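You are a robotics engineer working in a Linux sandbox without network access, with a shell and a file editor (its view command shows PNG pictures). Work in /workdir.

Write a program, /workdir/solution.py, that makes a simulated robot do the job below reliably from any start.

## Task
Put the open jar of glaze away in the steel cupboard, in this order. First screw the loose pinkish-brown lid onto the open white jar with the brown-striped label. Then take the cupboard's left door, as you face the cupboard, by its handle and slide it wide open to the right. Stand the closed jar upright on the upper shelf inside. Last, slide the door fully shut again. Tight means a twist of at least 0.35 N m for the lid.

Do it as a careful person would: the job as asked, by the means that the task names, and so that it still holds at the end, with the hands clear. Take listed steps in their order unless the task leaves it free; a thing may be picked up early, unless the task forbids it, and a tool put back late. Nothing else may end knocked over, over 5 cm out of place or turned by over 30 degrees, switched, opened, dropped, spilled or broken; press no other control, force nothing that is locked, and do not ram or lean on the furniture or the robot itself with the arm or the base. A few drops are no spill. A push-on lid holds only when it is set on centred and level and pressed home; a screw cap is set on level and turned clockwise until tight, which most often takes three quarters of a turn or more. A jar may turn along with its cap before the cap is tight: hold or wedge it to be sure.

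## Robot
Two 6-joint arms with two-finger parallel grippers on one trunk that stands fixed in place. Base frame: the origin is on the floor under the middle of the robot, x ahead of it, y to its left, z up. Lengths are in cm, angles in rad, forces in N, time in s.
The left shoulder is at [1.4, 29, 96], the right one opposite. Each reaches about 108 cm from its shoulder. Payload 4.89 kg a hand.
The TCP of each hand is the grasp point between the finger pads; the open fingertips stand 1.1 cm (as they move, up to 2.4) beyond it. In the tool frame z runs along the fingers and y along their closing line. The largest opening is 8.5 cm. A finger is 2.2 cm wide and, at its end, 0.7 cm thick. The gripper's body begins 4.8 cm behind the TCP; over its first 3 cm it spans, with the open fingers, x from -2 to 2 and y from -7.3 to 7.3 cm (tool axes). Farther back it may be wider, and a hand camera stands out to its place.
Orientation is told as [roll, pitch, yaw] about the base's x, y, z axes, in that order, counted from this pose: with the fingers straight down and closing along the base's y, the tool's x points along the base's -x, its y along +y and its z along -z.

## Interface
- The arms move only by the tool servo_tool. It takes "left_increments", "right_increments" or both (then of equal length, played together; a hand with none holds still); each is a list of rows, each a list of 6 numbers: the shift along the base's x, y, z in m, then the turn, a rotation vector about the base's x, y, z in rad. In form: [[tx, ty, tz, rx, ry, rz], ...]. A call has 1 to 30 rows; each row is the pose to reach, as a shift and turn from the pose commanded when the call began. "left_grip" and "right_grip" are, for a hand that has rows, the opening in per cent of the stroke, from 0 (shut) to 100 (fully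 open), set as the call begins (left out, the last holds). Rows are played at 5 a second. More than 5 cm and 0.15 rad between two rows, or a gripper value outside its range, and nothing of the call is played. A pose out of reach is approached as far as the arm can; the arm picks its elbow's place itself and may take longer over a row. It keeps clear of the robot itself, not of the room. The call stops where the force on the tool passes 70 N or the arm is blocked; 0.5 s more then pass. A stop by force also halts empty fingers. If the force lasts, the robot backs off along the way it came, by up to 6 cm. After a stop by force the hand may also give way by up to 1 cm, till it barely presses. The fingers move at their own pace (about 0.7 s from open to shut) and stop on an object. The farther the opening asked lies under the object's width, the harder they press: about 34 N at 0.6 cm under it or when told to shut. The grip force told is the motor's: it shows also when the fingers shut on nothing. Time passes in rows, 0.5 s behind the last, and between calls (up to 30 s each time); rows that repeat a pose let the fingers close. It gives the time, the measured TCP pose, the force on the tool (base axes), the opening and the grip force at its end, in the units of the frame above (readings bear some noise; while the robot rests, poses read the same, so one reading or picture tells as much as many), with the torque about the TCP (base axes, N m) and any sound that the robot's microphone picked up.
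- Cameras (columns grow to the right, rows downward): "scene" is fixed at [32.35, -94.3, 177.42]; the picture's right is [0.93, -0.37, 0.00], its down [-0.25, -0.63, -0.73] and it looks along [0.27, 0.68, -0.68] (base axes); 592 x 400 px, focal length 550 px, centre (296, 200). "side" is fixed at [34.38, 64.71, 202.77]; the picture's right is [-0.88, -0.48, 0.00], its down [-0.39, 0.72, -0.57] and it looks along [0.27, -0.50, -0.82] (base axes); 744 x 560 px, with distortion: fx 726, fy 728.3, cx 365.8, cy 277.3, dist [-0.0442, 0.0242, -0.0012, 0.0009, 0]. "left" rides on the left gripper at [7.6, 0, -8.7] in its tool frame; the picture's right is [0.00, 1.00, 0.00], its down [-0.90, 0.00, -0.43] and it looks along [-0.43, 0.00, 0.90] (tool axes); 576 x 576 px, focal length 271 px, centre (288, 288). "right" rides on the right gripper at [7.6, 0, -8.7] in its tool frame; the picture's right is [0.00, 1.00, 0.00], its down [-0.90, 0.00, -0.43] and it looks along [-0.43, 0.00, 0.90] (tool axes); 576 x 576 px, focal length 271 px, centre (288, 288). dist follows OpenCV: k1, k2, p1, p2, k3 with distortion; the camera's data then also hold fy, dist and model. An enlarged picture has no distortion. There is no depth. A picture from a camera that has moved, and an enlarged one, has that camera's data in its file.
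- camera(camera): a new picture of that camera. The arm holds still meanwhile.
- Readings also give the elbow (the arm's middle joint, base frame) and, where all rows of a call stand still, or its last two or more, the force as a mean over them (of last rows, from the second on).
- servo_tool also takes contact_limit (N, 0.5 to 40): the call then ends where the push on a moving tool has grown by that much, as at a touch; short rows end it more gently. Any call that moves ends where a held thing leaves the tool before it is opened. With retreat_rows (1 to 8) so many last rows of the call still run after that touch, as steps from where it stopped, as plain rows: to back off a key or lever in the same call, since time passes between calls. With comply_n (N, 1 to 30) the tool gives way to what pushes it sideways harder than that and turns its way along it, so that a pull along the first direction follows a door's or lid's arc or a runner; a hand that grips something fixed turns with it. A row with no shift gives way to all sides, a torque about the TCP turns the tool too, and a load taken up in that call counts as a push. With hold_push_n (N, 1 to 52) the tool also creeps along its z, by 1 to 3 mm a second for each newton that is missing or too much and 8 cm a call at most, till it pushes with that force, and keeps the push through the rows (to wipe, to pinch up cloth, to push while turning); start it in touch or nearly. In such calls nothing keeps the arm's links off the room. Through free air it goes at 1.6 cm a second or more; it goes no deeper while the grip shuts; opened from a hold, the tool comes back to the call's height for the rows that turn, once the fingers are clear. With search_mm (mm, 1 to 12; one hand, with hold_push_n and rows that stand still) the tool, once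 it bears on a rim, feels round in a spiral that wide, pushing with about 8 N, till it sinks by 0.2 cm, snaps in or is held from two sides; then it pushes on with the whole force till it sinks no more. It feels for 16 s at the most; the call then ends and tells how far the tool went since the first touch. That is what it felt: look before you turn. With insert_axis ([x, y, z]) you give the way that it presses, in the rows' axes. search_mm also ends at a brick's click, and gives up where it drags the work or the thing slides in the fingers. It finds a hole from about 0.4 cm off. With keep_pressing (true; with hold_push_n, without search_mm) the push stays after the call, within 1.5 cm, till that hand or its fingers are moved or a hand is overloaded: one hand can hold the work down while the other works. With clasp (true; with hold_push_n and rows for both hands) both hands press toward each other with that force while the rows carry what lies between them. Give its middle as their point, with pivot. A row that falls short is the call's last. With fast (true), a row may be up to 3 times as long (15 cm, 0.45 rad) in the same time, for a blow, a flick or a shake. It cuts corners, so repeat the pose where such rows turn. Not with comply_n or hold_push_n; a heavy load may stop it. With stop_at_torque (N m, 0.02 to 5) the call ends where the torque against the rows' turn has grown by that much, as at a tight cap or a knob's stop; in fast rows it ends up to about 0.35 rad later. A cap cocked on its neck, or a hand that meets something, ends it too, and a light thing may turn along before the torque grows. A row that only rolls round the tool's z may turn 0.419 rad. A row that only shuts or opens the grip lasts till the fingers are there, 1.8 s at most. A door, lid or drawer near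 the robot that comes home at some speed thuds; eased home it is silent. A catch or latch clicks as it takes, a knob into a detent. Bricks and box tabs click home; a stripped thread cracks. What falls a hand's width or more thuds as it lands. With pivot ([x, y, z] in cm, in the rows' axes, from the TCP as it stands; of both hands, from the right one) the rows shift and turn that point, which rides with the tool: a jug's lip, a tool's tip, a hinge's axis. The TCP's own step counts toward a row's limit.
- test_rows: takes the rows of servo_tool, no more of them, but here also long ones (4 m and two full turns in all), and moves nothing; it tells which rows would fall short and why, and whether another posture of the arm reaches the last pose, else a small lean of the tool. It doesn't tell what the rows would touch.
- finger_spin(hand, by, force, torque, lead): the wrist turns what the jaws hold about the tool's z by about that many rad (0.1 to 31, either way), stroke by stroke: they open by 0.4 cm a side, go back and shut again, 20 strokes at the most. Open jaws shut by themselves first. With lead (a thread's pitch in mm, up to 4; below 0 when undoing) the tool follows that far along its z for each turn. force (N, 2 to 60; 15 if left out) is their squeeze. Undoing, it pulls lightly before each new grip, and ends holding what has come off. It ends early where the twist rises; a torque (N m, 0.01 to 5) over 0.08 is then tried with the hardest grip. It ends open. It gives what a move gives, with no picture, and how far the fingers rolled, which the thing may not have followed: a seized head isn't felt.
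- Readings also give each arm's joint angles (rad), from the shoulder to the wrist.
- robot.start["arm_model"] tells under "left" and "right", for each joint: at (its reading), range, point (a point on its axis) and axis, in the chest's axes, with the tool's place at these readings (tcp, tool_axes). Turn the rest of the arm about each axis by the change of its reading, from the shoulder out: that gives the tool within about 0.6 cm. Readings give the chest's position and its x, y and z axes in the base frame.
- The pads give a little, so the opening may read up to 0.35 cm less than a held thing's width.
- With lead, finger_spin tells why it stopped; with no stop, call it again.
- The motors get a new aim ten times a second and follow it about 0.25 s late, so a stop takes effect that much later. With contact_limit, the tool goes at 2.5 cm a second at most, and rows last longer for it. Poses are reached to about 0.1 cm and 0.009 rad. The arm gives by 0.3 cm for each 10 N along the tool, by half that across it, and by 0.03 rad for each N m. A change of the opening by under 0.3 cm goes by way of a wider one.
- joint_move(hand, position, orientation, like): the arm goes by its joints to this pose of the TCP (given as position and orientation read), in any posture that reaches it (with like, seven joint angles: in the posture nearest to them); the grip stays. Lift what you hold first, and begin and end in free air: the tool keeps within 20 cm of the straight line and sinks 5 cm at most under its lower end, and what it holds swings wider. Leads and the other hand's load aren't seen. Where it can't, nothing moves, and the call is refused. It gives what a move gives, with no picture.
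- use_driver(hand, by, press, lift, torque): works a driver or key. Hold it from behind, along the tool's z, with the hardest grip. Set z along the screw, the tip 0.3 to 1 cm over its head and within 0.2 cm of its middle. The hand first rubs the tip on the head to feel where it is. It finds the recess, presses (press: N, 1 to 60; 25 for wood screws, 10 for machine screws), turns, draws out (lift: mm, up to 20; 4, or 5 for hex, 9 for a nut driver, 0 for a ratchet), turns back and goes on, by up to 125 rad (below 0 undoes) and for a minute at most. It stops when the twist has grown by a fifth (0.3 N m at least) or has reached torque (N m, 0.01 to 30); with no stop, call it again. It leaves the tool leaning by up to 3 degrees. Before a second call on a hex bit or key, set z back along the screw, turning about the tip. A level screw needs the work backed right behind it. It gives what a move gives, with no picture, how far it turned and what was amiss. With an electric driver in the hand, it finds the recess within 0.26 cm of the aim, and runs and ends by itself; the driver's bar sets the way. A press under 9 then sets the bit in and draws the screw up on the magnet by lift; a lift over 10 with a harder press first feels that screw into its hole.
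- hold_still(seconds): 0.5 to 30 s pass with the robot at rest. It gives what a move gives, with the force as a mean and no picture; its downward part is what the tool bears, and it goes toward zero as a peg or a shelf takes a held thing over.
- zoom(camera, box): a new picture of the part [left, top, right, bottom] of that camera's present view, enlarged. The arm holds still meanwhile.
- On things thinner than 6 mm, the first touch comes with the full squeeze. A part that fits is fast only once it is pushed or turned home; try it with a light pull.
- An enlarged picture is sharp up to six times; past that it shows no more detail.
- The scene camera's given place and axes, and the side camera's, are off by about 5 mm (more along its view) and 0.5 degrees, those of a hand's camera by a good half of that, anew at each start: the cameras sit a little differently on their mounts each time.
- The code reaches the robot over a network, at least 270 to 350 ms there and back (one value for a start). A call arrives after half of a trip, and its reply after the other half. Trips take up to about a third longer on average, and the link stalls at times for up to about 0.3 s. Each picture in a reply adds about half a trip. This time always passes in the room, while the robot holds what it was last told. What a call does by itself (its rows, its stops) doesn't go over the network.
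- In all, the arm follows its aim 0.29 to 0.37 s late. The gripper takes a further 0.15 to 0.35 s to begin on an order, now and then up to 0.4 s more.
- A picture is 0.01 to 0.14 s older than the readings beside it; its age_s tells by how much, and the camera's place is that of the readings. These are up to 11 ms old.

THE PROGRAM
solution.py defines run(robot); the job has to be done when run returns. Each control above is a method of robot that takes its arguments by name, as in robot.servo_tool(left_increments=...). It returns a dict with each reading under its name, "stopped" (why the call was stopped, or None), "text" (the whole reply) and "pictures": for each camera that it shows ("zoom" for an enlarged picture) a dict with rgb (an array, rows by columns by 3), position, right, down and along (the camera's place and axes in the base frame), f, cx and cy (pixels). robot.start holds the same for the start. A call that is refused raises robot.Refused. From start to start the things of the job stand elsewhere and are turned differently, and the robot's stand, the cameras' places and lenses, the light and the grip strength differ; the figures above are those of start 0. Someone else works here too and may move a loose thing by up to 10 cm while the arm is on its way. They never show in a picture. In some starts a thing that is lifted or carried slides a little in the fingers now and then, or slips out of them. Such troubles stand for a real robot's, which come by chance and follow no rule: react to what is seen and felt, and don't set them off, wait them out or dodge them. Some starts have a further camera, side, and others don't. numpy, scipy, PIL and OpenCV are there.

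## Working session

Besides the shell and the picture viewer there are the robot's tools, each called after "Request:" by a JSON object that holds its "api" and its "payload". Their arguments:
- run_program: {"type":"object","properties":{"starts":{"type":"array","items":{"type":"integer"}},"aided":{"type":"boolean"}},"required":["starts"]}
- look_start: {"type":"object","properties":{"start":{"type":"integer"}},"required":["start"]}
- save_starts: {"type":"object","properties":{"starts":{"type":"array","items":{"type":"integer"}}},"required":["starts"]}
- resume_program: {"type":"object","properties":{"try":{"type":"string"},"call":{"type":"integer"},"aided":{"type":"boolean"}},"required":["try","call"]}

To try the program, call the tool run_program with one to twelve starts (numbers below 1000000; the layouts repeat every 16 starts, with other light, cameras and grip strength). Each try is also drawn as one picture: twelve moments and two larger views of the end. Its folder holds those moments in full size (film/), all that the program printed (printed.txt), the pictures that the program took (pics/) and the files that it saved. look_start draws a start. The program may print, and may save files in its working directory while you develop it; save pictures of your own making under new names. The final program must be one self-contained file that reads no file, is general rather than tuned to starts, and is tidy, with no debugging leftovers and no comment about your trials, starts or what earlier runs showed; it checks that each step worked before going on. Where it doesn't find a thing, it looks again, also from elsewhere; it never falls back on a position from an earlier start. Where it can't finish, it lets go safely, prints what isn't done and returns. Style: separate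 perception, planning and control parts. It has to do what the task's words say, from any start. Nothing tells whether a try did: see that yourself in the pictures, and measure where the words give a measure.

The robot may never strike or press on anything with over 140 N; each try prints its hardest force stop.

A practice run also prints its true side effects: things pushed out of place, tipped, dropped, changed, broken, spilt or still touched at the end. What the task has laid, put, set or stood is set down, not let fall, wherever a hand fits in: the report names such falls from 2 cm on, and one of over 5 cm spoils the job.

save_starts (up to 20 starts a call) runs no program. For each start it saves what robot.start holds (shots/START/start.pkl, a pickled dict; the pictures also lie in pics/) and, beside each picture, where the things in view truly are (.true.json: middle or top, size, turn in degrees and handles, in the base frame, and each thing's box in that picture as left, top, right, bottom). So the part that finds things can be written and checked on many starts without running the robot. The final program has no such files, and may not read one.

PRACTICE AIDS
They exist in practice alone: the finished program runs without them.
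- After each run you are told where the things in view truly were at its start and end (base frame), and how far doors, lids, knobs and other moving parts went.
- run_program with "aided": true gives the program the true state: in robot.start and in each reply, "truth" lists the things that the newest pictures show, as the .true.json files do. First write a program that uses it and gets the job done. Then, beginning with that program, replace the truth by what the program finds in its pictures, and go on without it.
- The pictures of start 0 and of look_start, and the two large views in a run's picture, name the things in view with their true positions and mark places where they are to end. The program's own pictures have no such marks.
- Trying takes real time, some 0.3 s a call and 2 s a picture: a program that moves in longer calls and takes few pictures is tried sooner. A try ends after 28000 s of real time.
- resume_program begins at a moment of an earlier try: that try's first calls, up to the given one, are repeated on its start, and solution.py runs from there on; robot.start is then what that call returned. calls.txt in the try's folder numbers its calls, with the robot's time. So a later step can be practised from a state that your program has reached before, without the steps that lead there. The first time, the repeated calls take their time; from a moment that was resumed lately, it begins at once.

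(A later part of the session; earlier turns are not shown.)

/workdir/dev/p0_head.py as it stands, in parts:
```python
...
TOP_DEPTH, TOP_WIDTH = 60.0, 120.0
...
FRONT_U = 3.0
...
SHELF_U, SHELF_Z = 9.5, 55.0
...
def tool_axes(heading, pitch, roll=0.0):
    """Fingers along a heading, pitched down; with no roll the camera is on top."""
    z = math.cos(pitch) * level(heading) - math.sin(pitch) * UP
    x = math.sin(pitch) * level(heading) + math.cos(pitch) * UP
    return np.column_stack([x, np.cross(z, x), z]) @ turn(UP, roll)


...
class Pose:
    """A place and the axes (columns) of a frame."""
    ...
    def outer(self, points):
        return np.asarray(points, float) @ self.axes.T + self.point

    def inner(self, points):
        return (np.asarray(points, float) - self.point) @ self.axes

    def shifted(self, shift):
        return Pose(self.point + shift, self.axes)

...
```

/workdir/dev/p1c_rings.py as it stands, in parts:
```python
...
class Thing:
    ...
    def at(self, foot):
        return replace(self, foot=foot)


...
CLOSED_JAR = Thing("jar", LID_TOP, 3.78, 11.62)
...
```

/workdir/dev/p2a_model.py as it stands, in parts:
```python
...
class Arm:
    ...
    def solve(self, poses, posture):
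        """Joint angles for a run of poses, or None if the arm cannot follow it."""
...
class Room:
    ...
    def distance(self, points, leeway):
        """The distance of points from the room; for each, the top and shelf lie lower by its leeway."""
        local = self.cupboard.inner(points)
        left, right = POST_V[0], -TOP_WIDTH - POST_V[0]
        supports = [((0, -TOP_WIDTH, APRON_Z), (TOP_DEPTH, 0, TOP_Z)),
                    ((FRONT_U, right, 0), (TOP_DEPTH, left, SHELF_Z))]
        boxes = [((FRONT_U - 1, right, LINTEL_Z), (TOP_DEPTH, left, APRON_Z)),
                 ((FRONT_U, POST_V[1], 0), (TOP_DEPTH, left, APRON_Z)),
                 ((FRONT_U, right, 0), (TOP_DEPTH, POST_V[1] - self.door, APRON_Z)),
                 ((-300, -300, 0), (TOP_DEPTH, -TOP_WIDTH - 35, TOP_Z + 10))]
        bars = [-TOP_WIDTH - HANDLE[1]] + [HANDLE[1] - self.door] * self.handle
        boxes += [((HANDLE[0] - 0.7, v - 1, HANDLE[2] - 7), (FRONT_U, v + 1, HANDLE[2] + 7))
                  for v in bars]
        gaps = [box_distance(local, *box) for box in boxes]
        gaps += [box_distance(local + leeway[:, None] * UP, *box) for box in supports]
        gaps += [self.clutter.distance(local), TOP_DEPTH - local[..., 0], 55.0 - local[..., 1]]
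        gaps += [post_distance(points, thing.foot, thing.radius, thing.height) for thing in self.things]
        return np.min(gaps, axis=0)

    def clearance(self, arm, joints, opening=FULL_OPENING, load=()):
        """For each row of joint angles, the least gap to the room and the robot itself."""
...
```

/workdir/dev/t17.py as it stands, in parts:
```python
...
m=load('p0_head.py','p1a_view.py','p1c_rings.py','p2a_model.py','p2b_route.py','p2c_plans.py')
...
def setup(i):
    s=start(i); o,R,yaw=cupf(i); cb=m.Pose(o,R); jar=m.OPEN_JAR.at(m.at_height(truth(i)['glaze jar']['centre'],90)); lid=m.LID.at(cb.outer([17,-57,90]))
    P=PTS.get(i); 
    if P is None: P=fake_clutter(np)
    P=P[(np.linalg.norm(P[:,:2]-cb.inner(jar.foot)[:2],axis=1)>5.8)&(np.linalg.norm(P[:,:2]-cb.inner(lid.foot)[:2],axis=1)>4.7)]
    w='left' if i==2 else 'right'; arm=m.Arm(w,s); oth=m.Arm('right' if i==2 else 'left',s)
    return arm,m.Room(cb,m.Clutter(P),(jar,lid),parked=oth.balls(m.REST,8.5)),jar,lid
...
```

```bash
cd /workdir/dev; cat p2c_plans.py p3_control.py; cat t17.py t19.py t18.py; cat devlib.py logs.py data.py
```

```text
CARRY_Z = 107.0
LID_OPENING, HANDLE_OPENING = 7.85, 4.0
LID_GRIP_Z, JAR_GRIP_Z = 2.05, 6.0
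SCREW_STROKE = 5.4
SHELF_DEPTH = SHELF_U + 7.0


@dataclass(frozen=True)
class Plan:
    """The key poses of a step: the way in ends at the grip, and the way on carries the thing."""

    way_in: list
    way_on: list
    way_out: list = ()
    opening: float = FULL_OPENING
    posture: int = WRIST_UNDER
    joints: np.ndarray = None
    score: float = 0.0


def held_balls(thing, grip):
    """Balls in tool axes that cover a thing that is taken with the tool at that pose."""
    radius = min(1.3, thing.height / 2)
    heights = np.linspace(radius, thing.height - radius, math.ceil(thing.height / 4))
    centres = [thing.foot + z * UP + (thing.radius - radius) * level(angle)
               for z in heights for angle in np.arange(8) * math.tau / 8]
    return [(*centre, radius) for centre in grip.inner(centres)]


def carried(grip, thing, foot, swing=0.0):
    """The tool's pose when it has brought a thing's foot to a place and swung it round."""
    return grip.turned(swing, thing.foot).shifted(foot - thing.foot)


def turning(pose, angle, centre):
    """Poses along a turn about the upright line through a point."""
    return [pose.turned(share, centre) for share in np.linspace(0, angle, 2 + int(abs(angle)))]


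def best_plan(plans):
    return max(filter(None, plans), key=lambda plan: plan.score, default=None)


class Planner:
    """Picks, for one arm, the clearest of many ways to do each step."""

    LEAST_GAP, AMPLE_GAP = 0.6, 3.0

    def __init__(self, arm, room):
        self.arm, self.room = arm, room

    def lid_pick(self, lid):
        """Take the lid from straight above and lift it."""
        home = at_height(self.arm.base - lid.foot, 0.0)
        room = self.room.without(lid)
        plans = []
        for heading, inward in itertools.product(np.arange(16) * math.tau / 16, (0.0, 4.0, 8.0)):
            grip = Pose(lid.foot + LID_GRIP_Z * UP, turn(UP, heading) @ FINGERS_DOWN)
            entry = Pose(at_height(lid.foot, CARRY_Z) + inward * home / np.linalg.norm(home), grip.axes)
            plan = Plan([entry, grip.backed(3.5), grip], [grip.backed(3.5), entry], opening=LID_OPENING)
            plans.append(self._rated(plan, room, lid, 0.05 * inward + 0.1 * math.cos(heading)))
        return best_plan(plans)

    def screwing(self, jar):
        """Come in over the jar with the wrist wound back for a whole stroke."""
        plans = []
        for heading in np.arange(36) * math.tau / 36:
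            grip = Pose(jar.top + (LID_GRIP_Z - 1.0) * UP, turn(UP, heading) @ FINGERS_DOWN)
            entry = Pose(at_height(jar.foot, CARRY_Z) - 4.0 * grip.axes[:, 0], grip.axes)
            stroke = turning(grip, -SCREW_STROKE, jar.foot)
            plan = Plan([entry, grip.backed(3.0), grip], stroke + [stroke[-1].backed(4.0)], opening=LID_OPENING)
            plans.append(self._rated(plan, self.room.without(jar), least_elbow=0.5))
        return best_plan(plans)

    def fetching(self, thing, foot):
        """Bring a thing to another place on the top, barely lifted."""
        room = self.room.without(thing)
        plans = []
        for plan, cost in self._grips(thing):
            grip = plan.way_in[-1]
            there = carried(grip, thing, foot)
            way_out = [carried(pose, thing, foot) for pose in plan.way_in[-2::-1]]
            way_on = [grip.shifted(UP), there.shifted(UP), there]
            plans.append(self._rated(replace(plan, way_on=way_on, way_out=way_out), room, thing, cost))
        return best_plan(plans)

    def shelving(self, jar):
        """Carry the jar off the top, down before the open door and onto the shelf."""
        cupboard = self.room.cupboard
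        room = replace(self.room.without(jar), door=DOOR_TRAVEL)
        picks = []
        for plan, cost in self._side_grips(jar):
            grip = plan.way_in[-1]
            lifted = grip.shifted(3.0 * UP)
            back = (cupboard.inner(jar.foot)[0] + 6.5) / (grip.axes[:, 2] @ cupboard.axes[:, 0])
            way_on = [lifted, lifted.shifted(at_height(-back * grip.axes[:, 2], 0.0))]
            picks.append(self._rated(replace(plan, way_on=way_on), room, jar, cost))
        picks = sorted(filter(None, picks), key=lambda plan: -plan.score)
        plans = []
        for pick, slant, v in itertools.product(picks[:6], (0.0, -0.3, 0.3, -0.55, 0.55), (-27, -21, -33)):
            grip = pick.way_in[-1]
            swing = math.remainder(cupboard.heading + slant - grip.heading, math.tau)
            foot = cupboard.outer((SHELF_DEPTH, v, SHELF_Z))
            before = foot - (SHELF_DEPTH + 6.5) * level(cupboard.heading + slant / 2) / math.cos(slant / 2)
            feet = [at_height(before, TOP_Z + 3.0), at_height(before, LINTEL_Z - 15.0),
                    foot + 3.5 * UP + 0.6 * (before - foot), foot + 3.5 * UP, foot]
            way_on = pick.way_on + [carried(grip, jar, place, swing) for place in feet]
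            out = way_on[-1].backed(7.5)
            way_out = [out, out.shifted(0.6 * (before - foot))]
            cost = self.AMPLE_GAP - pick.score + 0.5 * abs(slant) + 0.02 * abs(v + 27)
            plans.append(self._rated(replace(pick, way_on=way_on, way_out=way_out), room, jar, cost))
        return best_plan(plans)

    def sliding(self, travel):
        """Take the door by its handle and slide it till it stands that far open."""
        cupboard = self.room.cupboard
        room = replace(self.room, door=0.0, handle=False)
        plans = []
        for slant, pitch, back in itertools.product((0.0, -0.2, 0.2, -0.4, 0.4), (0.15, 0.35, 0.55), (8.0, 5.0)):
            axes = tool_axes(cupboard.heading + slant, pitch)
            grip, end = (Pose(cupboard.outer(HANDLE - (0, door, 0)), axes).backed(0.5)
                         for door in (self.room.door, travel))
            plan = Plan([grip.backed(back), grip], [end], [end.backed(back)], HANDLE_OPENING, WRIST_OVER)
            plans.append(self._rated(plan, room, cost=0.5 * abs(slant) + 0.5 * pitch - 0.05 * back))
        return best_plan(plans)

    def _grips(self, thing):
        if thing.name == "jar":
            yield from self._side_grips(thing)
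        outward = math.atan2(*(thing.foot - self.arm.base)[1::-1])
        for slant, lean, roll in itertools.product((0.0, -0.5, 0.5, -1.0, 1.0), (0.1, 0.3, 0.5, 0.7), (0.0, math.pi)):
            if thing.name == "lid" or lean < 0.2:
                grip = Pose(thing.top + 0.3 * UP, tool_axes(outward + slant, math.pi / 2 - lean, roll))
                grip = grip.backed(0.25 + 0.7 * lean)
                entry = grip.backed(max(6.0, (CARRY_Z - grip.point[2]) / math.cos(lean)))
                yield Plan([entry, grip.backed(4.0), grip], [], opening=LID_OPENING), 0.5 + lean

    def _side_grips(self, jar):
        for slant, pitch in itertools.product(np.linspace(-0.9, 0.9, 13), (0.2, 0.35)):
            heading = self.room.cupboard.heading + slant
            grip = Pose(jar.foot + JAR_GRIP_Z * UP - 0.4 * level(heading), tool_axes(heading, pitch))
            entry = Pose(at_height(grip.backed(15.0).point, CARRY_Z + 2.0), grip.axes)
            yield Plan([entry, grip.backed(7.0), grip], [], posture=WRIST_OVER), 0.5 * abs(slant)

    def _rated(self, plan, room, thing=None, cost=0.0, least_elbow=0.0):
        """The plan with its first joint angles and its score, or None if it cannot be followed."""
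        ways = [plan.way_in, plan.way_in[-1:] + plan.way_on, plan.way_on[-1:] + list(plan.way_out)]
        runs = [way[:1] + interpolate(way, 2.0, 0.15) for way in ways]
        joints = self.arm.solve(sum(runs, []), plan.posture)
        if joints is None or joints[:, ELBOW].min() < least_elbow:
            return None
        parts = np.split(joints, np.cumsum([len(run) for run in runs[:2]]))
        load = held_balls(thing, plan.way_in[-1]) if thing else ()
        gap = min(room.clearance(self.arm, part, plan.opening, balls).min()
                  for part, balls in zip(parts, ((), load, ())))
        strain = sum(max(0.0, 0.8 - np.abs(joints[:, joint]).min()) for joint in (ELBOW, WRIST))
        score = min(gap, self.AMPLE_GAP) - 2.0 * strain - cost
        return replace(plan, joints=joints[0], score=score) if gap >= self.LEAST_GAP else None


# ----------------------------------------------------------------------------
# Control: paths become robot calls
# ----------------------------------------------------------------------------

class Body:
    """The link to the robot and its latest readings."""

    def __init__(self, robot):
        self.robot = robot
        self.readings = dict(robot.start)

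    def call(self, control, **arguments):
        reply = getattr(self.robot, control)(**arguments)
        self.readings.update(reply)
        return reply

    def picture(self, camera):
        return self.call("camera", camera=camera)["pictures"][camera]

    def enlarged(self, camera, box):
        return self.call("zoom", camera=camera, box=[int(edge) for edge in box])["pictures"]["zoom"]


class Hand:
    """Moves one arm and reads its senses."""

    ROWS = 30

    def __init__(self, body, arm):
        self.body, self.arm, self.name = body, arm, arm.name
        self.aim = self.pose

    def _reading(self, name):
        return np.array(self.body.readings[f"{self.name}_{name}"], float)

    @property
    def pose(self):
        axes = Rotation.from_euler("xyz", self._reading("orientation")).as_matrix() @ FINGERS_DOWN
        return Pose(self._reading("position"), axes)

    @property
    def joints(self):
        return np.delete(self._reading("joint angles"), 2)

    @property
    def force(self):
        return self._reading("wrist_force")

    @property
    def torque(self):
        return self._reading("wrist_torque")

    @property
    def opening(self):
        return float(self._reading("width"))

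    def play(self, poses, opening=None, **options):
        """Take the tool through poses, one a row; give the reason if it was stopped."""
        if opening is not None:
            options[f"{self.name}_grip"] = float(np.clip(100 * opening / FULL_OPENING, 0, 100))
        for first in range(0, len(poses), self.ROWS):
            part = poses[first:first + self.ROWS]
            options[f"{self.name}_increments"] = [
                [*((pose.point - self.aim.point) / 100).tolist(),
                 *turn_between(self.aim.axes, pose.axes).tolist()] for pose in part]
            stopped = self.body.call("servo_tool", **options)["stopped"]
            self.aim = self.pose if stopped else part[-1]
            if stopped:
                return stopped
        return None

    def glide(self, poses, step=3.0, angle=0.11, **options):
        """Move in straight lines through poses."""
        return self.play(interpolate([self.aim, *poses], step, angle), **options)

    def set_opening(self, opening):
        return self.play([self.aim] * 4, opening=opening)

    def follow(self, legs):
        """Move along the legs of a route; give the reason if it was stopped."""
        for number, leg in enumerate(legs):
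            stopped = self._flip(leg[0]) if number else None
            stopped = stopped or self.play(self._rows(leg))
            if stopped:
                return stopped
        return None

    def _rows(self, corners):
        joints = np.concatenate([joint_line(*pair, 0.004) for pair in zip(corners, corners[1:])])
        poses = self.arm.poses(joints)
        points = np.array([pose.point for pose in poses])
        axes = Rotation.from_matrix([pose.axes for pose in poses])
        shares = np.max([np.linalg.norm(np.diff(points, axis=0), axis=1) / 3.8,
                         (axes[1:] * axes[:-1].inv()).magnitude() / 0.11,
                         np.abs(np.diff(joints, axis=0)).max(axis=1) / 0.14], axis=0)
        rows = np.searchsorted(np.cumsum(shares), np.arange(1, shares.sum()))
        return interpolate([self.aim, poses[0]]) + [poses[row] for row in rows] + poses[-1:]

    def _flip(self, joints):
        pose = self.arm.poses(joints)[0]
        angles = Rotation.from_matrix(pose.axes @ FINGERS_DOWN).as_euler("xyz")
        reply = self.body.call("joint_move", hand=self.name, position=pose.point.tolist(),
                               orientation=angles.tolist(), like=np.insert(joints, 2, 0.0).tolist())
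        self.aim = self.pose if reply["stopped"] else pose
        return reply["stopped"]
from logs import *
m=load('p0_head.py','p1a_view.py','p1c_rings.py','p2a_model.py','p2b_route.py','p2c_plans.py')
PTS={i%16:pickle.load(open(f'/tmp/pts{i}.pkl','rb')) for i in (16,19,20,27,28,29,33,34,38,46,47,56)}
def setup(i):
    s=start(i); o,R,yaw=cupf(i); cb=m.Pose(o,R); jar=m.OPEN_JAR.at(m.at_height(truth(i)['glaze jar']['centre'],90)); lid=m.LID.at(cb.outer([17,-57,90]))
    P=PTS.get(i); 
    if P is None: P=fake_clutter(np)
    P=P[(np.linalg.norm(P[:,:2]-cb.inner(jar.foot)[:2],axis=1)>5.8)&(np.linalg.norm(P[:,:2]-cb.inner(lid.foot)[:2],axis=1)>4.7)]
    w='left' if i==2 else 'right'; arm=m.Arm(w,s); oth=m.Arm('right' if i==2 else 'left',s)
    return arm,m.Room(cb,m.Clutter(P),(jar,lid),parked=oth.balls(m.REST,8.5)),jar,lid
if __name__=='__main__':
  for i in range(16):
    arm,room,jar,lid=setup(i); cb=room.cupboard; pl=m.Planner(arm,room); out=[]
    def d(p):
        if p is None: return 'None'
        g=p.way_in[-1]; e=p.way_on[-1]; return f'{p.score:.1f}(h{g.heading-cb.heading:.2f} p{math.asin(min(1,-g.axes[2,2])):.2f}'
    t=time.time()
    out.append('lid '+d(pl.lid_pick(lid))+')'); out.append('screw '+d(pl.screwing(jar))+')'); out.append('door '+d(pl.sliding(44))+')'); t1=time.time()
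    p=m.Planner(arm,room.without(lid)).shelving(m.CLOSED_JAR.at(jar.foot)); out.append('shelf '+d(p)+(f' h{p.way_on[-1].heading-cb.heading:.2f} v{cb.inner(p.way_on[-1].point)[1]:.0f})' if p else ''))
    print(i,cb.point[:2].round(),cb.inner(jar.foot)[:2].round(),round(np.linalg.norm((jar.foot-arm.base)[:2])),round(np.linalg.norm((lid.foot-arm.base)[:2])),' '.join(out),f'{t1-t:.1f} {time.time()-t1:.1f}')
from t17 import *
from dataclasses import replace
import sys
i=int(sys.argv[1])
arm,room,jar,lid=setup(i); cb=room.cupboard
orig=m.Planner._rated
def dbg(self,plan,room,thing=None,cost=0.0,least_elbow=0.0):
    r=orig(self,plan,room,thing,cost,least_elbow)
    if plan.way_out and dbg.n<15:
        dbg.n+=1
        ways = [plan.way_in, plan.way_in[-1:] + plan.way_on, plan.way_on[-1:] + list(plan.way_out)]
        runs = [way[:1] + m.interpolate(way, 2.0, 0.15) for way in ways]
        q=self.arm.solve(sum(runs,[]),plan.posture)
        if q is None: print('no ik'); return r
        load=m.held_balls(thing,plan.way_in[-1]); o=[]
        for part,run,b in zip(np.split(q,np.cumsum([len(x) for x in runs[:2]])),runs,((),load,())):
            g=room.clearance(self.arm,part,plan.opening,b); k=g.argmin(); c,rad=self.arm.balls(part[k],plan.opening,b); d=room.distance(c,np.where(np.arange(len(rad))>=39,3.,0))[0]-rad
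            o.append(f'{g.min():.1f} at {cb.inner(run[k].point).round()} ball{d.argmin()} {d.min():.1f} {cb.inner(c[0,d.argmin()]).round()}')
        print(f'h{plan.way_in[-1].heading-cb.heading:.2f} {plan.way_on[-1].heading-cb.heading:.2f}',' | '.join(o))
    return r
dbg.n=0; m.Planner._rated=dbg
m.Planner(arm,room.without(lid)).shelving(m.CLOSED_JAR.at(jar.foot))
from t17 import *
from dataclasses import replace
for i in (1,4,7):
    arm,room,jar,lid=setup(i); cb=room.cupboard; room=replace(room,handle=False)
    for pitch in (0.0,0.15,0.35,0.55,0.75):
        row=[]
        for slant in (-0.4,-0.2,0,0.2,0.3,0.4,0.6):
            A=m.tool_axes(cb.heading+slant,pitch); g,e=(m.Pose(cb.outer(m.HANDLE-(0,d,0)),A).backed(0.5) for d in (0,44))
            q=arm.solve([g.backed(6)]+m.interpolate([g.backed(6),g,e,e.backed(6)]),-1)
            row.append('      -      ' if q is None else f'g{room.clearance(arm,q,4.0).min():4.1f} e{q[:,2].min():.1f} w{np.abs(q[:,4]).min():.1f}')
        print(i,pitch,' | '.join(row))
import sys,os,glob,time
import data
from data import start,truth,cupf
def load(*parts):
    src=''.join(open('/workdir/dev/'+p).read() for p in parts)
    import types; m=types.ModuleType('sol'); sys.modules['sol']=m; exec(compile(src,'sol','exec'),m.__dict__); return m
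def fake_clutter(np):
    pts=[]
    for u,v,r,z in [(16,-18,8.5,97.1),(33,-48.6,3.8,101.6),(47,-46.6,5.8,98.5),(43,-30.6,6,104.5)]:
        for a in np.arange(0,6.3,0.08): pts.append((u+r*np.cos(a),v+r*np.sin(a),z))
    for u in np.arange(5,30.1,1):
        for v in np.arange(-118,-67.9,1): pts.append((u,v,92.5))
    return np.array(pts)
from devlib import *
import numpy as np,pickle,cv2,math
def logs():
    for f in sorted(glob.glob('/workdir/runs/010_*/log.pkl')):
        s,w,log=pickle.load(open(f,'rb')); yield int(f.split('start')[1].split('/')[0]),s,w,log
def mount(m,s,w):
    from scipy.spatial.transform import Rotation
    T=m.Pose(np.array(s[w+'_position']),Rotation.from_euler('xyz',s[w+'_orientation']).as_matrix()@m.FINGERS_DOWN)
    F=m.View(s['pictures'][w]).frame
    return m.Pose(F.inner(T.point),F.axes.T@T.axes)
def tool_of(m,view,mt): return m.Pose(view.frame.outer(mt.point),view.frame.axes@mt.axes)
NOM=np.array([0,3.178,11.081])
def views(m,s,w,log):
    mt=m.Pose(NOM,mount(m,s,w).axes); offs=[]
    for tag,p,P,A,op,tr in log[:4]:
        v=m.View(p); offs.append(m.camera_offset(v,tool_of(m,v,mt)))
    off=np.median(offs,0); out=[]
    for tag,p,P,A,op,tr in log:
        T=tool_of(m,m.View(p),mt); v=m.View(p,T.axes@off); v.tag=tag; v.tool=T; v.truth=tr; out.append(v)
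    return out
def cached(m,extra=0):
    import os
    fn='/tmp/offs.pkl'; C=pickle.load(open(fn,'rb')) if os.path.exists(fn) else {}
    for i,s,w,log in logs():
        mt=m.Pose(NOM,mount(m,s,w).axes)
        if i not in C:
            C[i]=np.median([m.camera_offset(m.View(l[1]),tool_of(m,m.View(l[1]),mt)) for l in log[:4]],0); pickle.dump(C,open(fn,'wb'))
        out=[]
        for tag,p,P,A,op,tr in log:
            T=tool_of(m,m.View(p),mt); v=m.View(p,T.axes@(C[i]+extra)+P-T.point); T=m.Pose(P,T.axes); v.opening=op; v.tag=tag; v.tool=T; v.truth=tr; out.append(v)
        o,R,yaw=cupf(i); cb=m.Pose(o,R); jar=np.array(truth(i%16)['glaze jar']['centre']); lid=cb.outer([17,-57,90])
        for v in out:
            for t in v.truth:
                if t['name']=='lid' and t['centre'][2]<92: lid=np.array(t['centre'])
        yield i,s,out,cb,m.at_height(jar,90),m.at_height(lid,90)
from base import *
import os
def start(i): return pickle.load(open(f'/workdir/shots/{i}/start.pkl','rb'))
def truth(i):
    th={}
    for f in glob.glob(f'/workdir/shots/{i}/pics/*.true.json'):
        for t in json.load(open(f))['things']: th[t['name']]=t
    return th
def cup(i):
    t=truth(i%16)['left glaze cupboard sliding door']; a=t['axis']; yaw=math.atan2(a[0],-a[1])
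    return np.array([t['centre'][0],t['centre'][1],0]),rot(UP,yaw),yaw
def pic(path):
    p=json.load(open(path[:-4]+'.json')); p={k:(np.array(v) if isinstance(v,list) else v) for k,v in p.items()}
    p['rgb']=cv2.imread(path)[...,::-1].copy(); return p
def sample(p,X):
    uv=project(p,X).astype(np.float32)-0.5; ok=((X-p['position'])@p['along']>1)&(uv[...,0]>0)&(uv[...,1]>0)&(uv[...,0]<p['rgb'].shape[1]-1)&(uv[...,1]<p['rgb'].shape[0]-1)
    im=cv2.remap(p['rgb'],uv[...,0],uv[...,1],cv2.INTER_LINEAR).astype(np.float32); im[~ok]=np.nan
    return im
def cupf(i):
    o,R,yaw=cup(i); return o+R@np.array([-4.2,33.4,0]),R,yaw
```

```bash
cd /workdir/dev; cat ex5.py; python3 t17.py; ls /workdir/runs | tail -30
```

```text
def run(robot):
    import pickle, time
    body=Body(robot); arms={n:Arm(n,robot.start) for n in ('left','right')}; hands={n:Hand(body,a) for n,a in arms.items()}
    door=[t for t in robot.start['truth'] if 'door' in t['name']][0]; jar=at_height([t for t in robot.start['truth'] if t['name']=='glaze jar'][0]['centre'],90)
    yaw=math.atan2(door['axis'][0],-door['axis'][1]); R=turn(UP,yaw); C=Pose(at_height(door['centre'],0)+R@[-4.2,33.4,0],R)
    lid=C.outer([17,-57,90])
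    tall=np.array([(u,v,105) for u in range(2,60) for v in range(-119,0)])
    def room(): return Room(C,Clutter(tall),parked={arms[n]:hands[n].joints for n in arms})
    def go(h,q):
        t=time.time(); legs=Router(room(),h.arm).route(h.joints,q); print('route',[len(l) for l in legs],round(time.time()-t,2),h.follow(legs),np.round(h.joints-q,3),body.readings['time'])
    w=min(arms,key=lambda n:np.linalg.norm(arms[n].base-C.outer([0,-45,96]))); h=hands[w]; o=hands['left' if w=='right' else 'right']
    go(o,REST)
    log=[]
    def shot(tag):
        p=body.picture(w); log.append((tag,p,h.pose.point,h.pose.axes,h.opening,body.readings['truth']))
    ps=survey_poses(C,-45)
    go(h,h.arm.solve(ps[:1],1)[0]); shot('survey')
    for p in ps[1:]: print(h.glide([p])); shot('survey')
    for tag,X in (('lid',lid),('jar',jar)):
        for hd in (0.0,2.0):
            for pitch in np.arange(math.pi/2,0.9,-0.1):
                A=turn(level(yaw+math.pi/2),pitch-math.pi/2)@turn(UP,yaw+hd)@FINGERS_DOWN
                q=h.arm.solve([Pose(at_height(X,109.5)+A[:,0]*-2,A)],1)
                if q is not None: go(h,q[0]); shot(tag); break
    for hd in (0,0.3,-0.3,0.5):
        A=tool_axes(yaw+hd,0.3); q=h.arm.solve([Pose(at_height(jar,108.5),A).backed(14)],-1)
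        if q is not None and room().clearance(h.arm,q)[0]>1: go(h,q[0]); shot('side'); break
    for hd,p in ((0,0.15),(0,0.4),(0.3,0.4),(-0.3,0.4)):
        A=tool_axes(yaw+hd,p); q=h.arm.solve([Pose(C.outer(HANDLE),A).backed(9)],-1)
        if q is not None and room().clearance(h.arm,q)[0]>2: go(h,q[0]); shot('door'); break
    pickle.dump((robot.start,w,log),open('log.pkl','wb'))
0 [70. 30.] [ 16. -45.] 85 82 lid 2.8(h-0.79 p1.57) screw None) door 1.8(h0.00 p0.15) shelf None 0.2 0.5
1 [80. 25.] [  5. -51.] 80 92 lid None) screw 2.7(h-0.52 p1.57) door 1.6(h0.20 p0.15) shelf -0.2(h-0.00 p0.20 h0.00 v-27) 0.1 0.4
2 [21. 99.] [ 23. -37.] 74 73 lid 3.1(h-0.79 p1.57) screw 3.0(h-0.61 p1.57) door 1.8(h0.00 p0.55) shelf None 0.3 0.8
3 [80. 20.] [ 19. -47.] 94 91 lid None) screw None) door 2.1(h0.00 p0.15) shelf None 0.1 0.5
4 [75. 25.] [  6. -43.] 78 87 lid 2.2(h-0.39 p1.57) screw 3.0(h-0.52 p1.57) door 2.0(h0.00 p0.15) shelf 0.5(h-0.00 p0.20 h0.00 v-27) 0.2 0.5
5 [70. 30.] [  4. -46.] 73 82 lid 2.8(h0.39 p1.57) screw 3.0(h-0.35 p1.57) door 1.8(h0.00 p0.15) shelf None 0.2 0.5
6 [70. 25.] [  8. -33.] 80 82 lid 2.9(h0.39 p1.57) screw 2.8(h-0.35 p1.57) door 2.1(h0.00 p0.15) shelf 0.5(h0.15 p0.20 h0.00 v-27) 0.3 0.6
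7 [55. 25.] [ 28. -51.] 79 67 lid 3.1(h-0.39 p1.57) screw None) door 2.0(h0.00 p0.15) shelf None 0.3 0.7
8 [75. 25.] [ 11. -43.] 83 87 lid 2.2(h0.39 p1.57) screw None) door 2.0(h0.00 p0.15) shelf None 0.2 0.5
9 [70. 25.] [ 15. -38.] 84 82 lid 2.9(h0.39 p1.57) screw None) door 2.1(h0.00 p0.15) shelf None 0.2 0.6
10 [70. 25.] [  8. -40.] 77 82 lid 2.9(h0.39 p1.57) screw 3.0(h-0.35 p1.57) door 2.1(h0.00 p0.15) shelf 0.6(h-0.00 p0.20 h0.00 v-27) 0.3 0.6
11 [60. 30.] [  5. -59.] 60 73 lid 1.8(h-0.39 p1.57) screw 3.0(h-0.70 p1.57) door 2.1(h0.00 p0.15) shelf None 0.3 0.7
12 [55. 25.] [ 34. -30.] 91 67 lid 3.1(h-0.39 p1.57) screw None) door 2.0(h0.00 p0.15) shelf None 0.3 0.8
13 [75. 30.] [  3. -55.] 74 87 lid 2.0(h0.39 p1.57) screw 3.0(h-0.52 p1.57) door 1.5(h0.20 p0.15) shelf None 0.2 0.5
14 [60. 20.] [ 26. -39.] 83 71 lid 3.1(h-0.39 p1.57) screw None) door 2.1(h0.00 p0.15) shelf None 0.3 0.8
15 [75. 20.] [  5. -33.] 80 86 lid 2.3(h-0.39 p1.57) screw 2.8(h-0.35 p1.57) door 2.1(h0.00 p0.15) shelf 1.1(h-0.00 p0.20 h0.00 v-27) 0.2 0.6
002_start2
003_start0
004_start5
005_start5
006_start5
007_start5
008_start5
009_start2
009_start7
010_start16
010_start19
010_start20
010_start27
010_start28
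010_start29
010_start33
010_start34
010_start38
010_start46
010_start47
010_start56
```

View /workdir/start0/pics/000_scene.png

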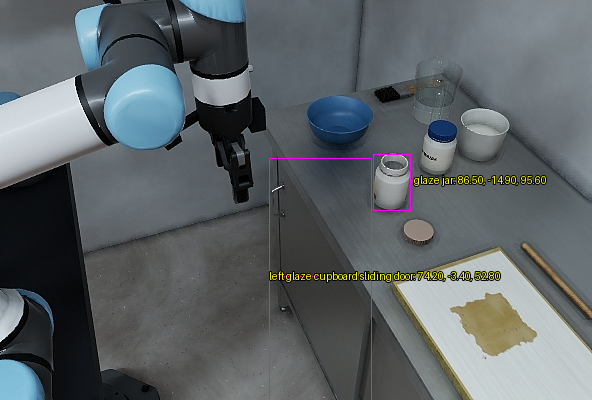

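View /workdir/start0/pics/000_side.png

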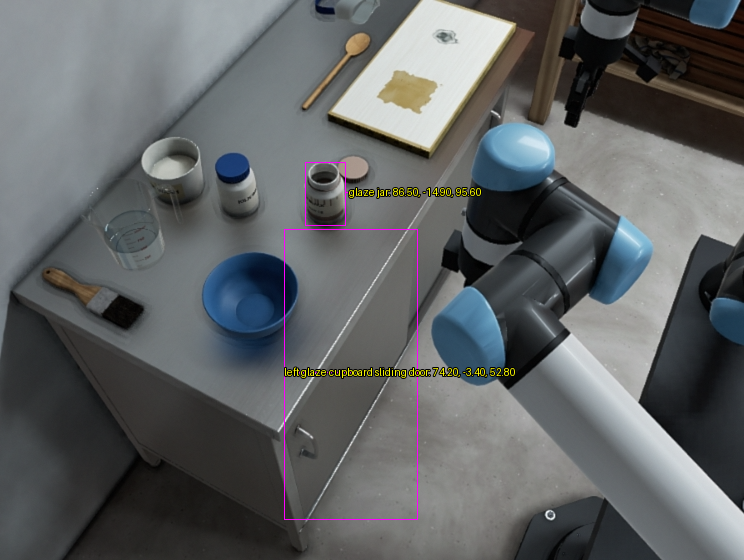

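```bash
cd /workdir/dev; python3 t19.py 5 | head -8; python3 t19.py 11 | head -8; python3 - <<'E'
from t17 import *
arm,room,jar,lid=setup(5); print(arm.low,arm.high,arm.base)
E
cat > t20.py <<'E'
from t17 import *
from dataclasses import replace
for i in (5,11,7,1,2):
    arm,room,jar,lid=setup(i); cb=room.cupboard; room=replace(room,door=44.0,things=())
    print('layout',i,cb.inner(arm.base).round())
    for post in (-1,1):
      for pitch in (0.0,0.15,0.3):
        row=[]
        for slant in (-0.6,-0.3,0,0.3,0.6):
            best=None
            for v in (-15,-20,-25,-30,-35,-40):
                foot=cb.outer((15.5,v,55)); A=m.tool_axes(cb.heading+slant,pitch); g=m.Pose(foot+6*m.UP,A); j=m.CLOSED_JAR.at(foot)
                q=arm.solve([g,g.shifted(2*m.UP)],post)
                if q is None: continue
                c=room.clearance(arm,q,8.5).min()
                if best is None or c>best[0]: best=(c,v,q[0,2],q[0,4])
            row.append('        -         ' if best is None else 'g%4.1f v%d e%.1f w%4.1f'%best)
        print(post,pitch,' | '.join(row))
E
python3 t20.py
```

```text
h-0.00 0.00 6.0 at [  4. -46.  96.] ball35 6.0 [ -6. -46.  98.] | 0.5 at [ 16. -27.  64.] ball21 0.5 [  2. -40.  79.] | 1.9 at [ 16. -27.  61.] ball38 1.9 [  5. -27.  59.]
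h-0.00 0.00 6.0 at [  4. -46.  96.] ball35 6.0 [ -6. -46.  98.] | 0.5 at [ 16. -21.  64.] ball21 0.5 [  3. -33.  79.] | 1.9 at [ 16. -21.  61.] ball38 1.9 [  5. -21.  59.]
h-0.00 0.00 6.0 at [  4. -46.  96.] ball35 6.0 [ -6. -46.  98.] | -0.8 at [ 16. -33.  64.] ball21 -0.8 [  0. -46.  79.] | -0.8 at [ 16. -33.  61.] ball21 -0.8 [  0. -46.  76.]
no ik
no ik
h-0.00 -0.30 6.0 at [  4. -46.  96.] ball35 6.0 [ -6. -46.  98.] | -0.1 at [ 16. -33.  64.] ball19 -0.1 [ -1. -37.  81.] | 1.9 at [ 16. -33.  61.] ball38 1.9 [  5. -30.  59.]
h-0.00 0.30 6.0 at [  4. -46.  96.] ball35 6.0 [ -6. -46.  98.] | -2.2 at [ 16. -27.  63.] ball21 -2.2 [  1. -48.  77.] | -2.2 at [ 16. -27.  61.] ball21 -2.2 [  1. -48.  76.]
h-0.00 0.30 6.0 at [  4. -46.  96.] ball35 6.0 [ -6. -46.  98.] | 0.3 at [ 16. -21.  64.] ball19 0.3 [ -2. -40.  82.] | 1.9 at [ 16. -21.  61.] ball38 1.9 [  5. -24.  59.]
h-0.00 0.00 4.3 at [  5. -59.  96.] ball45 4.3 [  3. -64.  96.] | -0.8 at [ 16. -27.  64.] ball18 -0.8 [ -4. -39.  86.] | 0.6 at [ 16. -27.  61.] ball18 0.6 [ -3. -39.  82.]
h-0.00 0.00 4.3 at [  5. -59.  96.] ball45 4.3 [  3. -64.  96.] | -1.1 at [ 16. -21.  64.] ball19 -1.1 [ -1. -32.  82.] | 1.0 at [ 16. -21.  61.] ball18 1.0 [ -3. -33.  82.]
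h-0.00 0.00 4.3 at [  5. -59.  96.] ball45 4.3 [  3. -64.  96.] | -0.8 at [ 16. -33.  63.] ball21 -0.8 [  1. -46.  77.] | -0.8 at [ 16. -33.  61.] ball21 -0.8 [  1. -46.  76.]
h-0.00 -0.30 4.3 at [  5. -59.  96.] ball45 4.3 [  3. -64.  96.] | -1.9 at [ 16. -27.  64.] ball18 -1.9 [ -2. -32.  84.] | 0.5 at [ 16. -27.  61.] ball18 0.5 [ -2. -32.  81.]
h-0.00 -0.30 4.3 at [  5. -59.  96.] ball45 4.3 [  3. -64.  96.] | -1.0 at [ 16. -21.  64.] ball19 -1.0 [  1. -24.  81.] | 1.6 at [ 16. -21.  61.] ball18 1.6 [ -2. -26.  79.]
h-0.00 -0.30 4.3 at [  5. -59.  96.] ball45 4.3 [  3. -64.  96.] | -2.0 at [ 16. -33.  64.] ball18 -2.0 [ -2. -38.  85.] | 0.2 at [ 16. -33.  61.] ball18 0.2 [ -2. -38.  82.]
h-0.00 0.30 4.3 at [  5. -59.  96.] ball45 4.3 [  3. -64.  96.] | -2.4 at [ 16. -27.  64.] ball21 -2.4 [  2. -47.  79.] | -2.4 at [ 16. -27.  61.] ball21 -2.4 [  2. -47.  76.]
h-0.00 0.30 4.3 at [  5. -59.  96.] ball45 4.3 [  3. -64.  96.] | -1.3 at [ 16. -21.  64.] ball18 -1.3 [ -3. -41.  86.] | 0.2 at [ 16. -21.  61.] ball18 0.2 [ -3. -41.  82.]
[-2.86706 -1.55806  0.20491 -1.05192 -2.86706 -2.95433] [2.86706 1.85477 2.76234 4.66475 2.86706 2.95433] [  6.01 -41.99  96.01]
layout 5 [-64. -72.  96.]
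-1 0.0 g-0.3 v-40 e0.6 w-2.6 | g-0.3 v-25 e0.3 w-2.5 | g-0.3 v-30 e1.0 w-2.0 | g-0.3 v-40 e1.3 w-1.5 | g-0.3 v-15 e0.7 w-1.4
-1 0.15 g 1.3 v-40 e0.4 w-2.6 | g 1.3 v-35 e0.8 w-2.3 | g 1.3 v-20 e0.5 w-2.1 | g 1.3 v-15 e0.5 w-1.8 | g 1.2 v-15 e0.7 w-1.4
-1 0.3         -          | g-0.8 v-30 e0.3 w-2.3 | g-0.0 v-20 e0.2 w-2.1 | g-0.5 v-25 e0.9 w-1.7 | g-2.1 v-15 e0.6 w-1.4
1 0.0         -          |         -          |         -          |         -          |         -         
1 0.15         -          |         -          |         -          |         -          |         -         
1 0.3 g 2.0 v-40 e0.6 w 2.6 | g 2.9 v-35 e0.7 w 2.3 |         -          |         -          |         -         
layout 11 [-54. -72.  96.]
-1 0.0 g-0.3 v-35 e0.9 w-2.8 | g-0.3 v-20 e0.6 w-2.6 | g-0.3 v-30 e1.3 w-2.1 | g-0.3 v-20 e1.2 w-1.8 | g-0.3 v-15 e1.1 w-1.5
-1 0.15 g 0.4 v-30 e0.3 w-2.8 | g 1.3 v-20 e0.4 w-2.6 | g 1.3 v-15 e0.7 w-2.3 | g 0.4 v-15 e1.0 w-1.9 | g-1.2 v-15 e1.1 w-1.5
-1 0.3 g-2.8 v-35 e0.5 w-2.7 | g-1.9 v-25 e0.6 w-2.5 | g-1.5 v-30 e1.2 w-2.1 | g-1.4 v-40 e1.6 w-1.5 | g-3.8 v-40 e1.5 w-1.1
1 0.0         -          |         -          |         -          |         -          |         -         
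1 0.15 g-2.2 v-40 e0.8 w 2.7 | g-1.0 v-30 e0.8 w 2.5 |         -          |         -          |         -         
1 0.3 g 2.6 v-25 e0.6 w 2.7 | g 2.2 v-35 e1.1 w 2.4 | g 1.8 v-25 e1.0 w 2.1 |         -          |         -         
layout 7 [-49. -67.  96.]
-1 0.0 g-0.3 v-30 e1.1 w-2.8 | g-0.3 v-15 e0.8 w-2.6 | g-0.3 v-15 e1.1 w-2.3 | g-0.3 v-40 e1.8 w-1.4 | g-0.7 v-15 e1.4 w-1.5
-1 0.15 g-1.5 v-25 e0.6 w-2.8 | g-0.0 v-15 e0.7 w-2.6 | g 0.1 v-40 e1.7 w-1.9 | g 0.3 v-35 e1.7 w-1.5 | g-0.9 v-35 e1.7 w-1.1
-1 0.3 g-3.5 v-25 e0.4 w-2.7 | g-2.6 v-15 e0.5 w-2.6 | g-1.4 v-40 e1.7 w-1.9 | g-0.8 v-40 e1.8 w-1.4 | g-3.0 v-35 e1.7 w-1.1
1 0.0         -          |         -          |         -          |         -          |         -         
1 0.15 g-2.0 v-40 e1.1 w 2.7 | g-1.5 v-25 e0.9 w 2.5 |         -          |         -          |         -         
1 0.3 g 2.5 v-25 e1.0 w 2.7 | g 2.5 v-35 e1.4 w 2.3 | g 1.3 v-20 e1.2 w 2.2 |         -          | g-3.8 v-40 e1.6 w 1.0
layout 1 [-74. -67.  96.]
-1 0.0         -          | g-0.3 v-40 e0.6 w-2.2 | g-0.3 v-25 e0.4 w-2.0 | g-0.3 v-20 e0.4 w-1.6 | g-1.1 v-20 e0.4 w-1.2
-1 0.15         -          | g 1.3 v-35 e0.3 w-2.2 | g 1.3 v-25 e0.2 w-2.0 | g 1.3 v-20 e0.3 w-1.6 | g-0.3 v-35 e0.8 w-1.0
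-1 0.3         -          | g-1.7 v-40 e0.4 w-2.1 | g 0.2 v-30 e0.4 w-1.9 | g 0.0 v-40 e0.9 w-1.4 | g-2.5 v-35 e0.7 w-1.1
1 0.0         -          |         -          |         -          |         -          |         -         
1 0.15         -          |         -          |         -          |         -          |         -         
1 0.3         -          | g 0.8 v-40 e0.4 w 2.1 |         -          |         -          | g-3.8 v-40 e0.7 w 1.0
layout 2 [-51. -30.  96.]
-1 0.0 g-0.3 v-40 e1.8 w-0.6 | g-0.3 v-30 e1.9 w-0.8 | g-0.3 v-35 e1.9 w-1.4 | g-0.3 v-35 e1.8 w-1.9 | g-0.3 v-35 e1.7 w-2.3
-1 0.15 g 1.3 v-35 e1.7 w-0.5 | g 1.3 v-30 e1.9 w-0.8 | g 1.3 v-20 e1.9 w-1.0 | g 1.3 v-30 e1.9 w-1.7 | g 1.3 v-20 e1.8 w-2.0
-1 0.3 g-0.7 v-30 e1.6 w-0.5 | g 0.3 v-20 e1.7 w-0.7 | g 1.3 v-15 e1.8 w-1.0 | g 0.6 v-15 e1.8 w-1.4 | g-1.7 v-15 e1.8 w-1.8
1 0.0         -          |         -          |         -          |         -          |         -         
1 0.15 g 1.3 v-30 e1.5 w 0.4 | g 1.3 v-20 e1.5 w 0.6 |         -          |         -          |         -         
1 0.3 g 3.0 v-25 e1.7 w 0.5 | g 3.0 v-30 e1.7 w 0.9 | g 2.6 v-15 e1.7 w 1.0 |         -          | g 3.0 v-30 e1.6 w 2.1
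```

```bash
cd /workdir/dev; python3 - <<'E'
import re
s=open('p2a_model.py').read()
s=s.replace("((FRONT_U, right, 0), (TOP_DEPTH, left, SHELF_Z))]","((SHELF_U - 1, right, 0), (TOP_DEPTH, left, SHELF_Z))]")
open('p2a_model.py','w').write(s)
s=open('t20.py').read()
s=s.replace("for pitch in (0.0,0.15,0.3):","for pitch,gz in ((0.0,7.5),(0.1,6.5),(0.2,5.5)) if post<0 else ((0.3,6.5),(0.45,7),(0.6,7.5)):").replace("foot+6*m.UP","foot+gz*m.UP")
open('t20.py','w').write(s)
E
python3 t20.py
```

```text
layout 5 [-64. -72.  96.]
-1 0.0 g 1.7 v-35 e0.3 w-2.7 | g 2.5 v-25 e0.3 w-2.5 | g 2.8 v-25 e0.8 w-2.1 | g 2.5 v-15 e0.6 w-1.8 | g 1.7 v-15 e0.7 w-1.4
-1 0.1 g 1.9 v-40 e0.5 w-2.6 | g 2.7 v-30 e0.6 w-2.4 | g 3.1 v-25 e0.8 w-2.1 | g 2.7 v-20 e0.8 w-1.8 | g 1.9 v-15 e0.7 w-1.4
-1 0.2 g 1.0 v-40 e0.3 w-2.6 | g 1.7 v-30 e0.5 w-2.4 | g 2.4 v-20 e0.4 w-2.1 | g 1.9 v-15 e0.5 w-1.8 | g 0.5 v-15 e0.6 w-1.4
1 0.3 g 4.0 v-35 e0.4 w 2.6 | g 4.7 v-30 e0.5 w 2.3 |         -          |         -          |         -         
1 0.45 g 6.0 v-30 e0.5 w 2.5 | g 6.2 v-30 e0.7 w 2.3 | g 6.2 v-20 e0.6 w 2.1 |         -          | g 0.2 v-35 e1.2 w 1.2
1 0.6 g 2.1 v-30 e0.7 w 2.4 | g 3.6 v-25 e0.7 w 2.2 | g 4.2 v-20 e0.7 w 2.0 |         -          | g-0.3 v-35 e1.2 w 1.2
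layout 11 [-54. -72.  96.]
-1 0.0 g 1.4 v-30 e0.7 w-2.8 | g 2.5 v-25 e0.9 w-2.5 | g 2.8 v-25 e1.2 w-2.2 | g 2.4 v-15 e1.0 w-1.9 | g 0.6 v-15 e1.2 w-1.5
-1 0.1 g 0.3 v-30 e0.4 w-2.8 | g 2.0 v-20 e0.5 w-2.6 | g 2.1 v-15 e0.7 w-2.3 | g 1.0 v-15 e1.0 w-1.9 | g-0.5 v-15 e1.1 w-1.5
-1 0.2 g-1.4 v-35 e0.6 w-2.7 | g 0.9 v-20 e0.3 w-2.6 | g 0.9 v-15 e0.7 w-2.3 | g-0.0 v-40 e1.6 w-1.5 | g-1.8 v-15 e1.1 w-1.5
1 0.3 g 4.0 v-30 e0.8 w 2.7 | g 4.7 v-20 e0.6 w 2.5 | g 5.0 v-25 e1.0 w 2.1 |         -          |         -         
1 0.45 g 5.9 v-30 e1.0 w 2.6 | g 6.2 v-25 e1.0 w 2.4 | g 6.2 v-20 e1.0 w 2.1 |         -          | g-3.7 v-40 e1.6 w 1.1
1 0.6 g 2.1 v-35 e1.2 w 2.4 | g 3.6 v-30 e1.2 w 2.3 | g 4.2 v-20 e1.1 w 2.1 |         -          | g-0.6 v-35 e1.5 w 1.3
layout 7 [-49. -67.  96.]
-1 0.0 g-0.8 v-30 e1.1 w-2.8 | g 1.4 v-20 e1.0 w-2.6 | g 1.9 v-15 e1.2 w-2.3 | g 1.1 v-20 e1.5 w-1.8 | g-0.8 v-15 e1.4 w-1.5
-1 0.1 g-1.3 v-25 e0.7 w-2.9 | g 0.6 v-15 e0.7 w-2.6 | g 0.6 v-30 e1.5 w-2.1 | g 0.0 v-25 e1.6 w-1.7 | g-0.4 v-35 e1.8 w-1.1
-1 0.2 g-2.3 v-25 e0.5 w-2.8 | g-0.6 v-15 e0.6 w-2.6 | g 0.1 v-40 e1.7 w-1.9 | g-0.0 v-40 e1.8 w-1.4 | g-1.5 v-35 e1.7 w-1.1
1 0.3 g 4.0 v-25 e1.0 w 2.7 | g 4.7 v-25 e1.1 w 2.5 | g 5.0 v-20 e1.2 w 2.2 |         -          | g-3.8 v-40 e1.6 w 1.0
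1 0.45 g 3.9 v-25 e1.2 w 2.6 | g 5.2 v-20 e1.2 w 2.4 | g 4.9 v-20 e1.3 w 2.1 |         -          | g 0.2 v-35 e1.7 w 1.2
1 0.6 g 1.8 v-35 e1.5 w 2.4 | g 3.0 v-20 e1.3 w 2.3 | g 3.3 v-20 e1.4 w 2.1 |         -          | g 0.1 v-35 e1.7 w 1.2
layout 1 [-74. -67.  96.]
-1 0.0         -          | g 2.5 v-35 e0.5 w-2.2 | g 2.8 v-25 e0.4 w-2.0 | g 2.5 v-20 e0.4 w-1.6 | g-0.7 v-35 e0.9 w-1.0
-1 0.1         -          | g 2.7 v-35 e0.4 w-2.2 | g 3.1 v-25 e0.3 w-2.0 | g 2.7 v-20 e0.3 w-1.6 | g-0.3 v-35 e0.8 w-1.0
-1 0.2         -          | g-0.5 v-40 e0.5 w-2.1 | g 2.1 v-30 e0.5 w-1.9 | g 1.0 v-35 e0.8 w-1.4 | g-0.8 v-35 e0.7 w-1.1
1 0.3         -          | g 0.8 v-40 e0.4 w 2.1 |         -          |         -          | g-3.8 v-40 e0.7 w 1.0
1 0.45 g 3.4 v-40 e0.3 w 2.4 | g 3.6 v-35 e0.5 w 2.1 |         -          |         -          | g 0.2 v-35 e0.8 w 1.1
1 0.6 g 2.1 v-40 e0.6 w 2.3 | g 3.6 v-30 e0.5 w 2.1 | g 4.2 v-25 e0.5 w 1.9 |         -          | g 0.3 v-35 e0.9 w 1.2
layout 2 [-51. -30.  96.]
-1 0.0 g 1.7 v-30 e1.8 w-0.4 | g 2.5 v-30 e1.9 w-0.8 | g 2.8 v-20 e1.9 w-1.0 | g 2.5 v-30 e1.9 w-1.7 | g 1.7 v-20 e1.8 w-2.0
-1 0.1 g 1.9 v-40 e1.8 w-0.6 | g 2.7 v-25 e1.8 w-0.7 | g 3.1 v-30 e1.9 w-1.3 | g 2.7 v-25 e1.9 w-1.6 | g 1.9 v-20 e1.8 w-2.0
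-1 0.2 g 1.1 v-30 e1.6 w-0.5 | g 3.0 v-20 e1.7 w-0.6 | g 3.4 v-25 e1.9 w-1.2 | g 3.0 v-30 e1.9 w-1.7 | g 1.2 v-15 e1.8 w-1.9
1 0.3 g 4.0 v-35 e1.7 w 0.6 | g 4.7 v-20 e1.7 w 0.7 | g 2.6 v-15 e1.7 w 1.0 |         -          | g 3.7 v-30 e1.6 w 2.1
1 0.45 g 6.0 v-30 e1.8 w 0.6 | g 6.2 v-25 e1.8 w 0.8 | g 6.2 v-20 e1.8 w 1.1 |         -          | g 4.7 v-25 e1.7 w 2.0
1 0.6 g 2.1 v-40 e1.9 w 0.9 | g 3.6 v-25 e1.9 w 0.9 | g 4.2 v-25 e1.9 w 1.3 | g 0.3 v-40 e1.8 w 1.9 | g 2.1 v-30 e1.8 w 2.0
```

```bash
cd /workdir; ls runs/003_start0 runs/003_start0/pics runs/003_start0/film; cat runs/003_start0/calls.txt | head -50
```

```text
runs/003_start0:
calls.txt
film
film.png
pics
printed.txt
solution.py

runs/003_start0/film:
00_0s.png
01_7s.png
02_7s.png
03_15s.png
04_15s.png
05_21s.png
06_21s.png
07_26s.png
08_26s.png
09_30s.png
10_30s.png
11_31s.png

runs/003_start0/pics:
000_left.json
000_left.png
000_right.json
000_right.png
000_scene.json
000_scene.png
000_side.json
000_side.png
001_zoom.json
001_zoom.png
002_zoom.json
002_zoom.png
004_right.json
004_right.png
007_right.json
007_right.png
008_zoom.json
008_zoom.png
010_right.json
010_right.png
011_zoom.json
011_zoom.png
015_left.json
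015_left.png
016_scene.json
016_scene.png
017_side.json
017_side.png
019_left.json
019_left.png
020_scene.json
020_scene.png
021_side.json
021_side.png
022_zoom.json
022_zoom.png
024_left.json
024_left.png
025_scene.json
025_scene.png
026_side.json
026_side.png
1 0.3 s zoom
2 0.8 s zoom
3 4.0 s servo_tool
4 4.4 s camera
5 6.8 s servo_tool
6 7.2 s camera
7 7.7 s zoom
8 10.1 s servo_tool
9 10.4 s camera
10 11.0 s zoom
11 15.1 s servo_tool
12 20.0 s joint_move
13 20.3 s camera
14 20.9 s camera
15 21.5 s camera
16 25.1 s servo_tool
17 25.5 s camera
18 26.0 s camera
19 26.5 s camera
20 27.1 s zoom
21 29.4 s servo_tool
22 29.9 s camera
23 30.4 s camera
24 30.9 s camera
```

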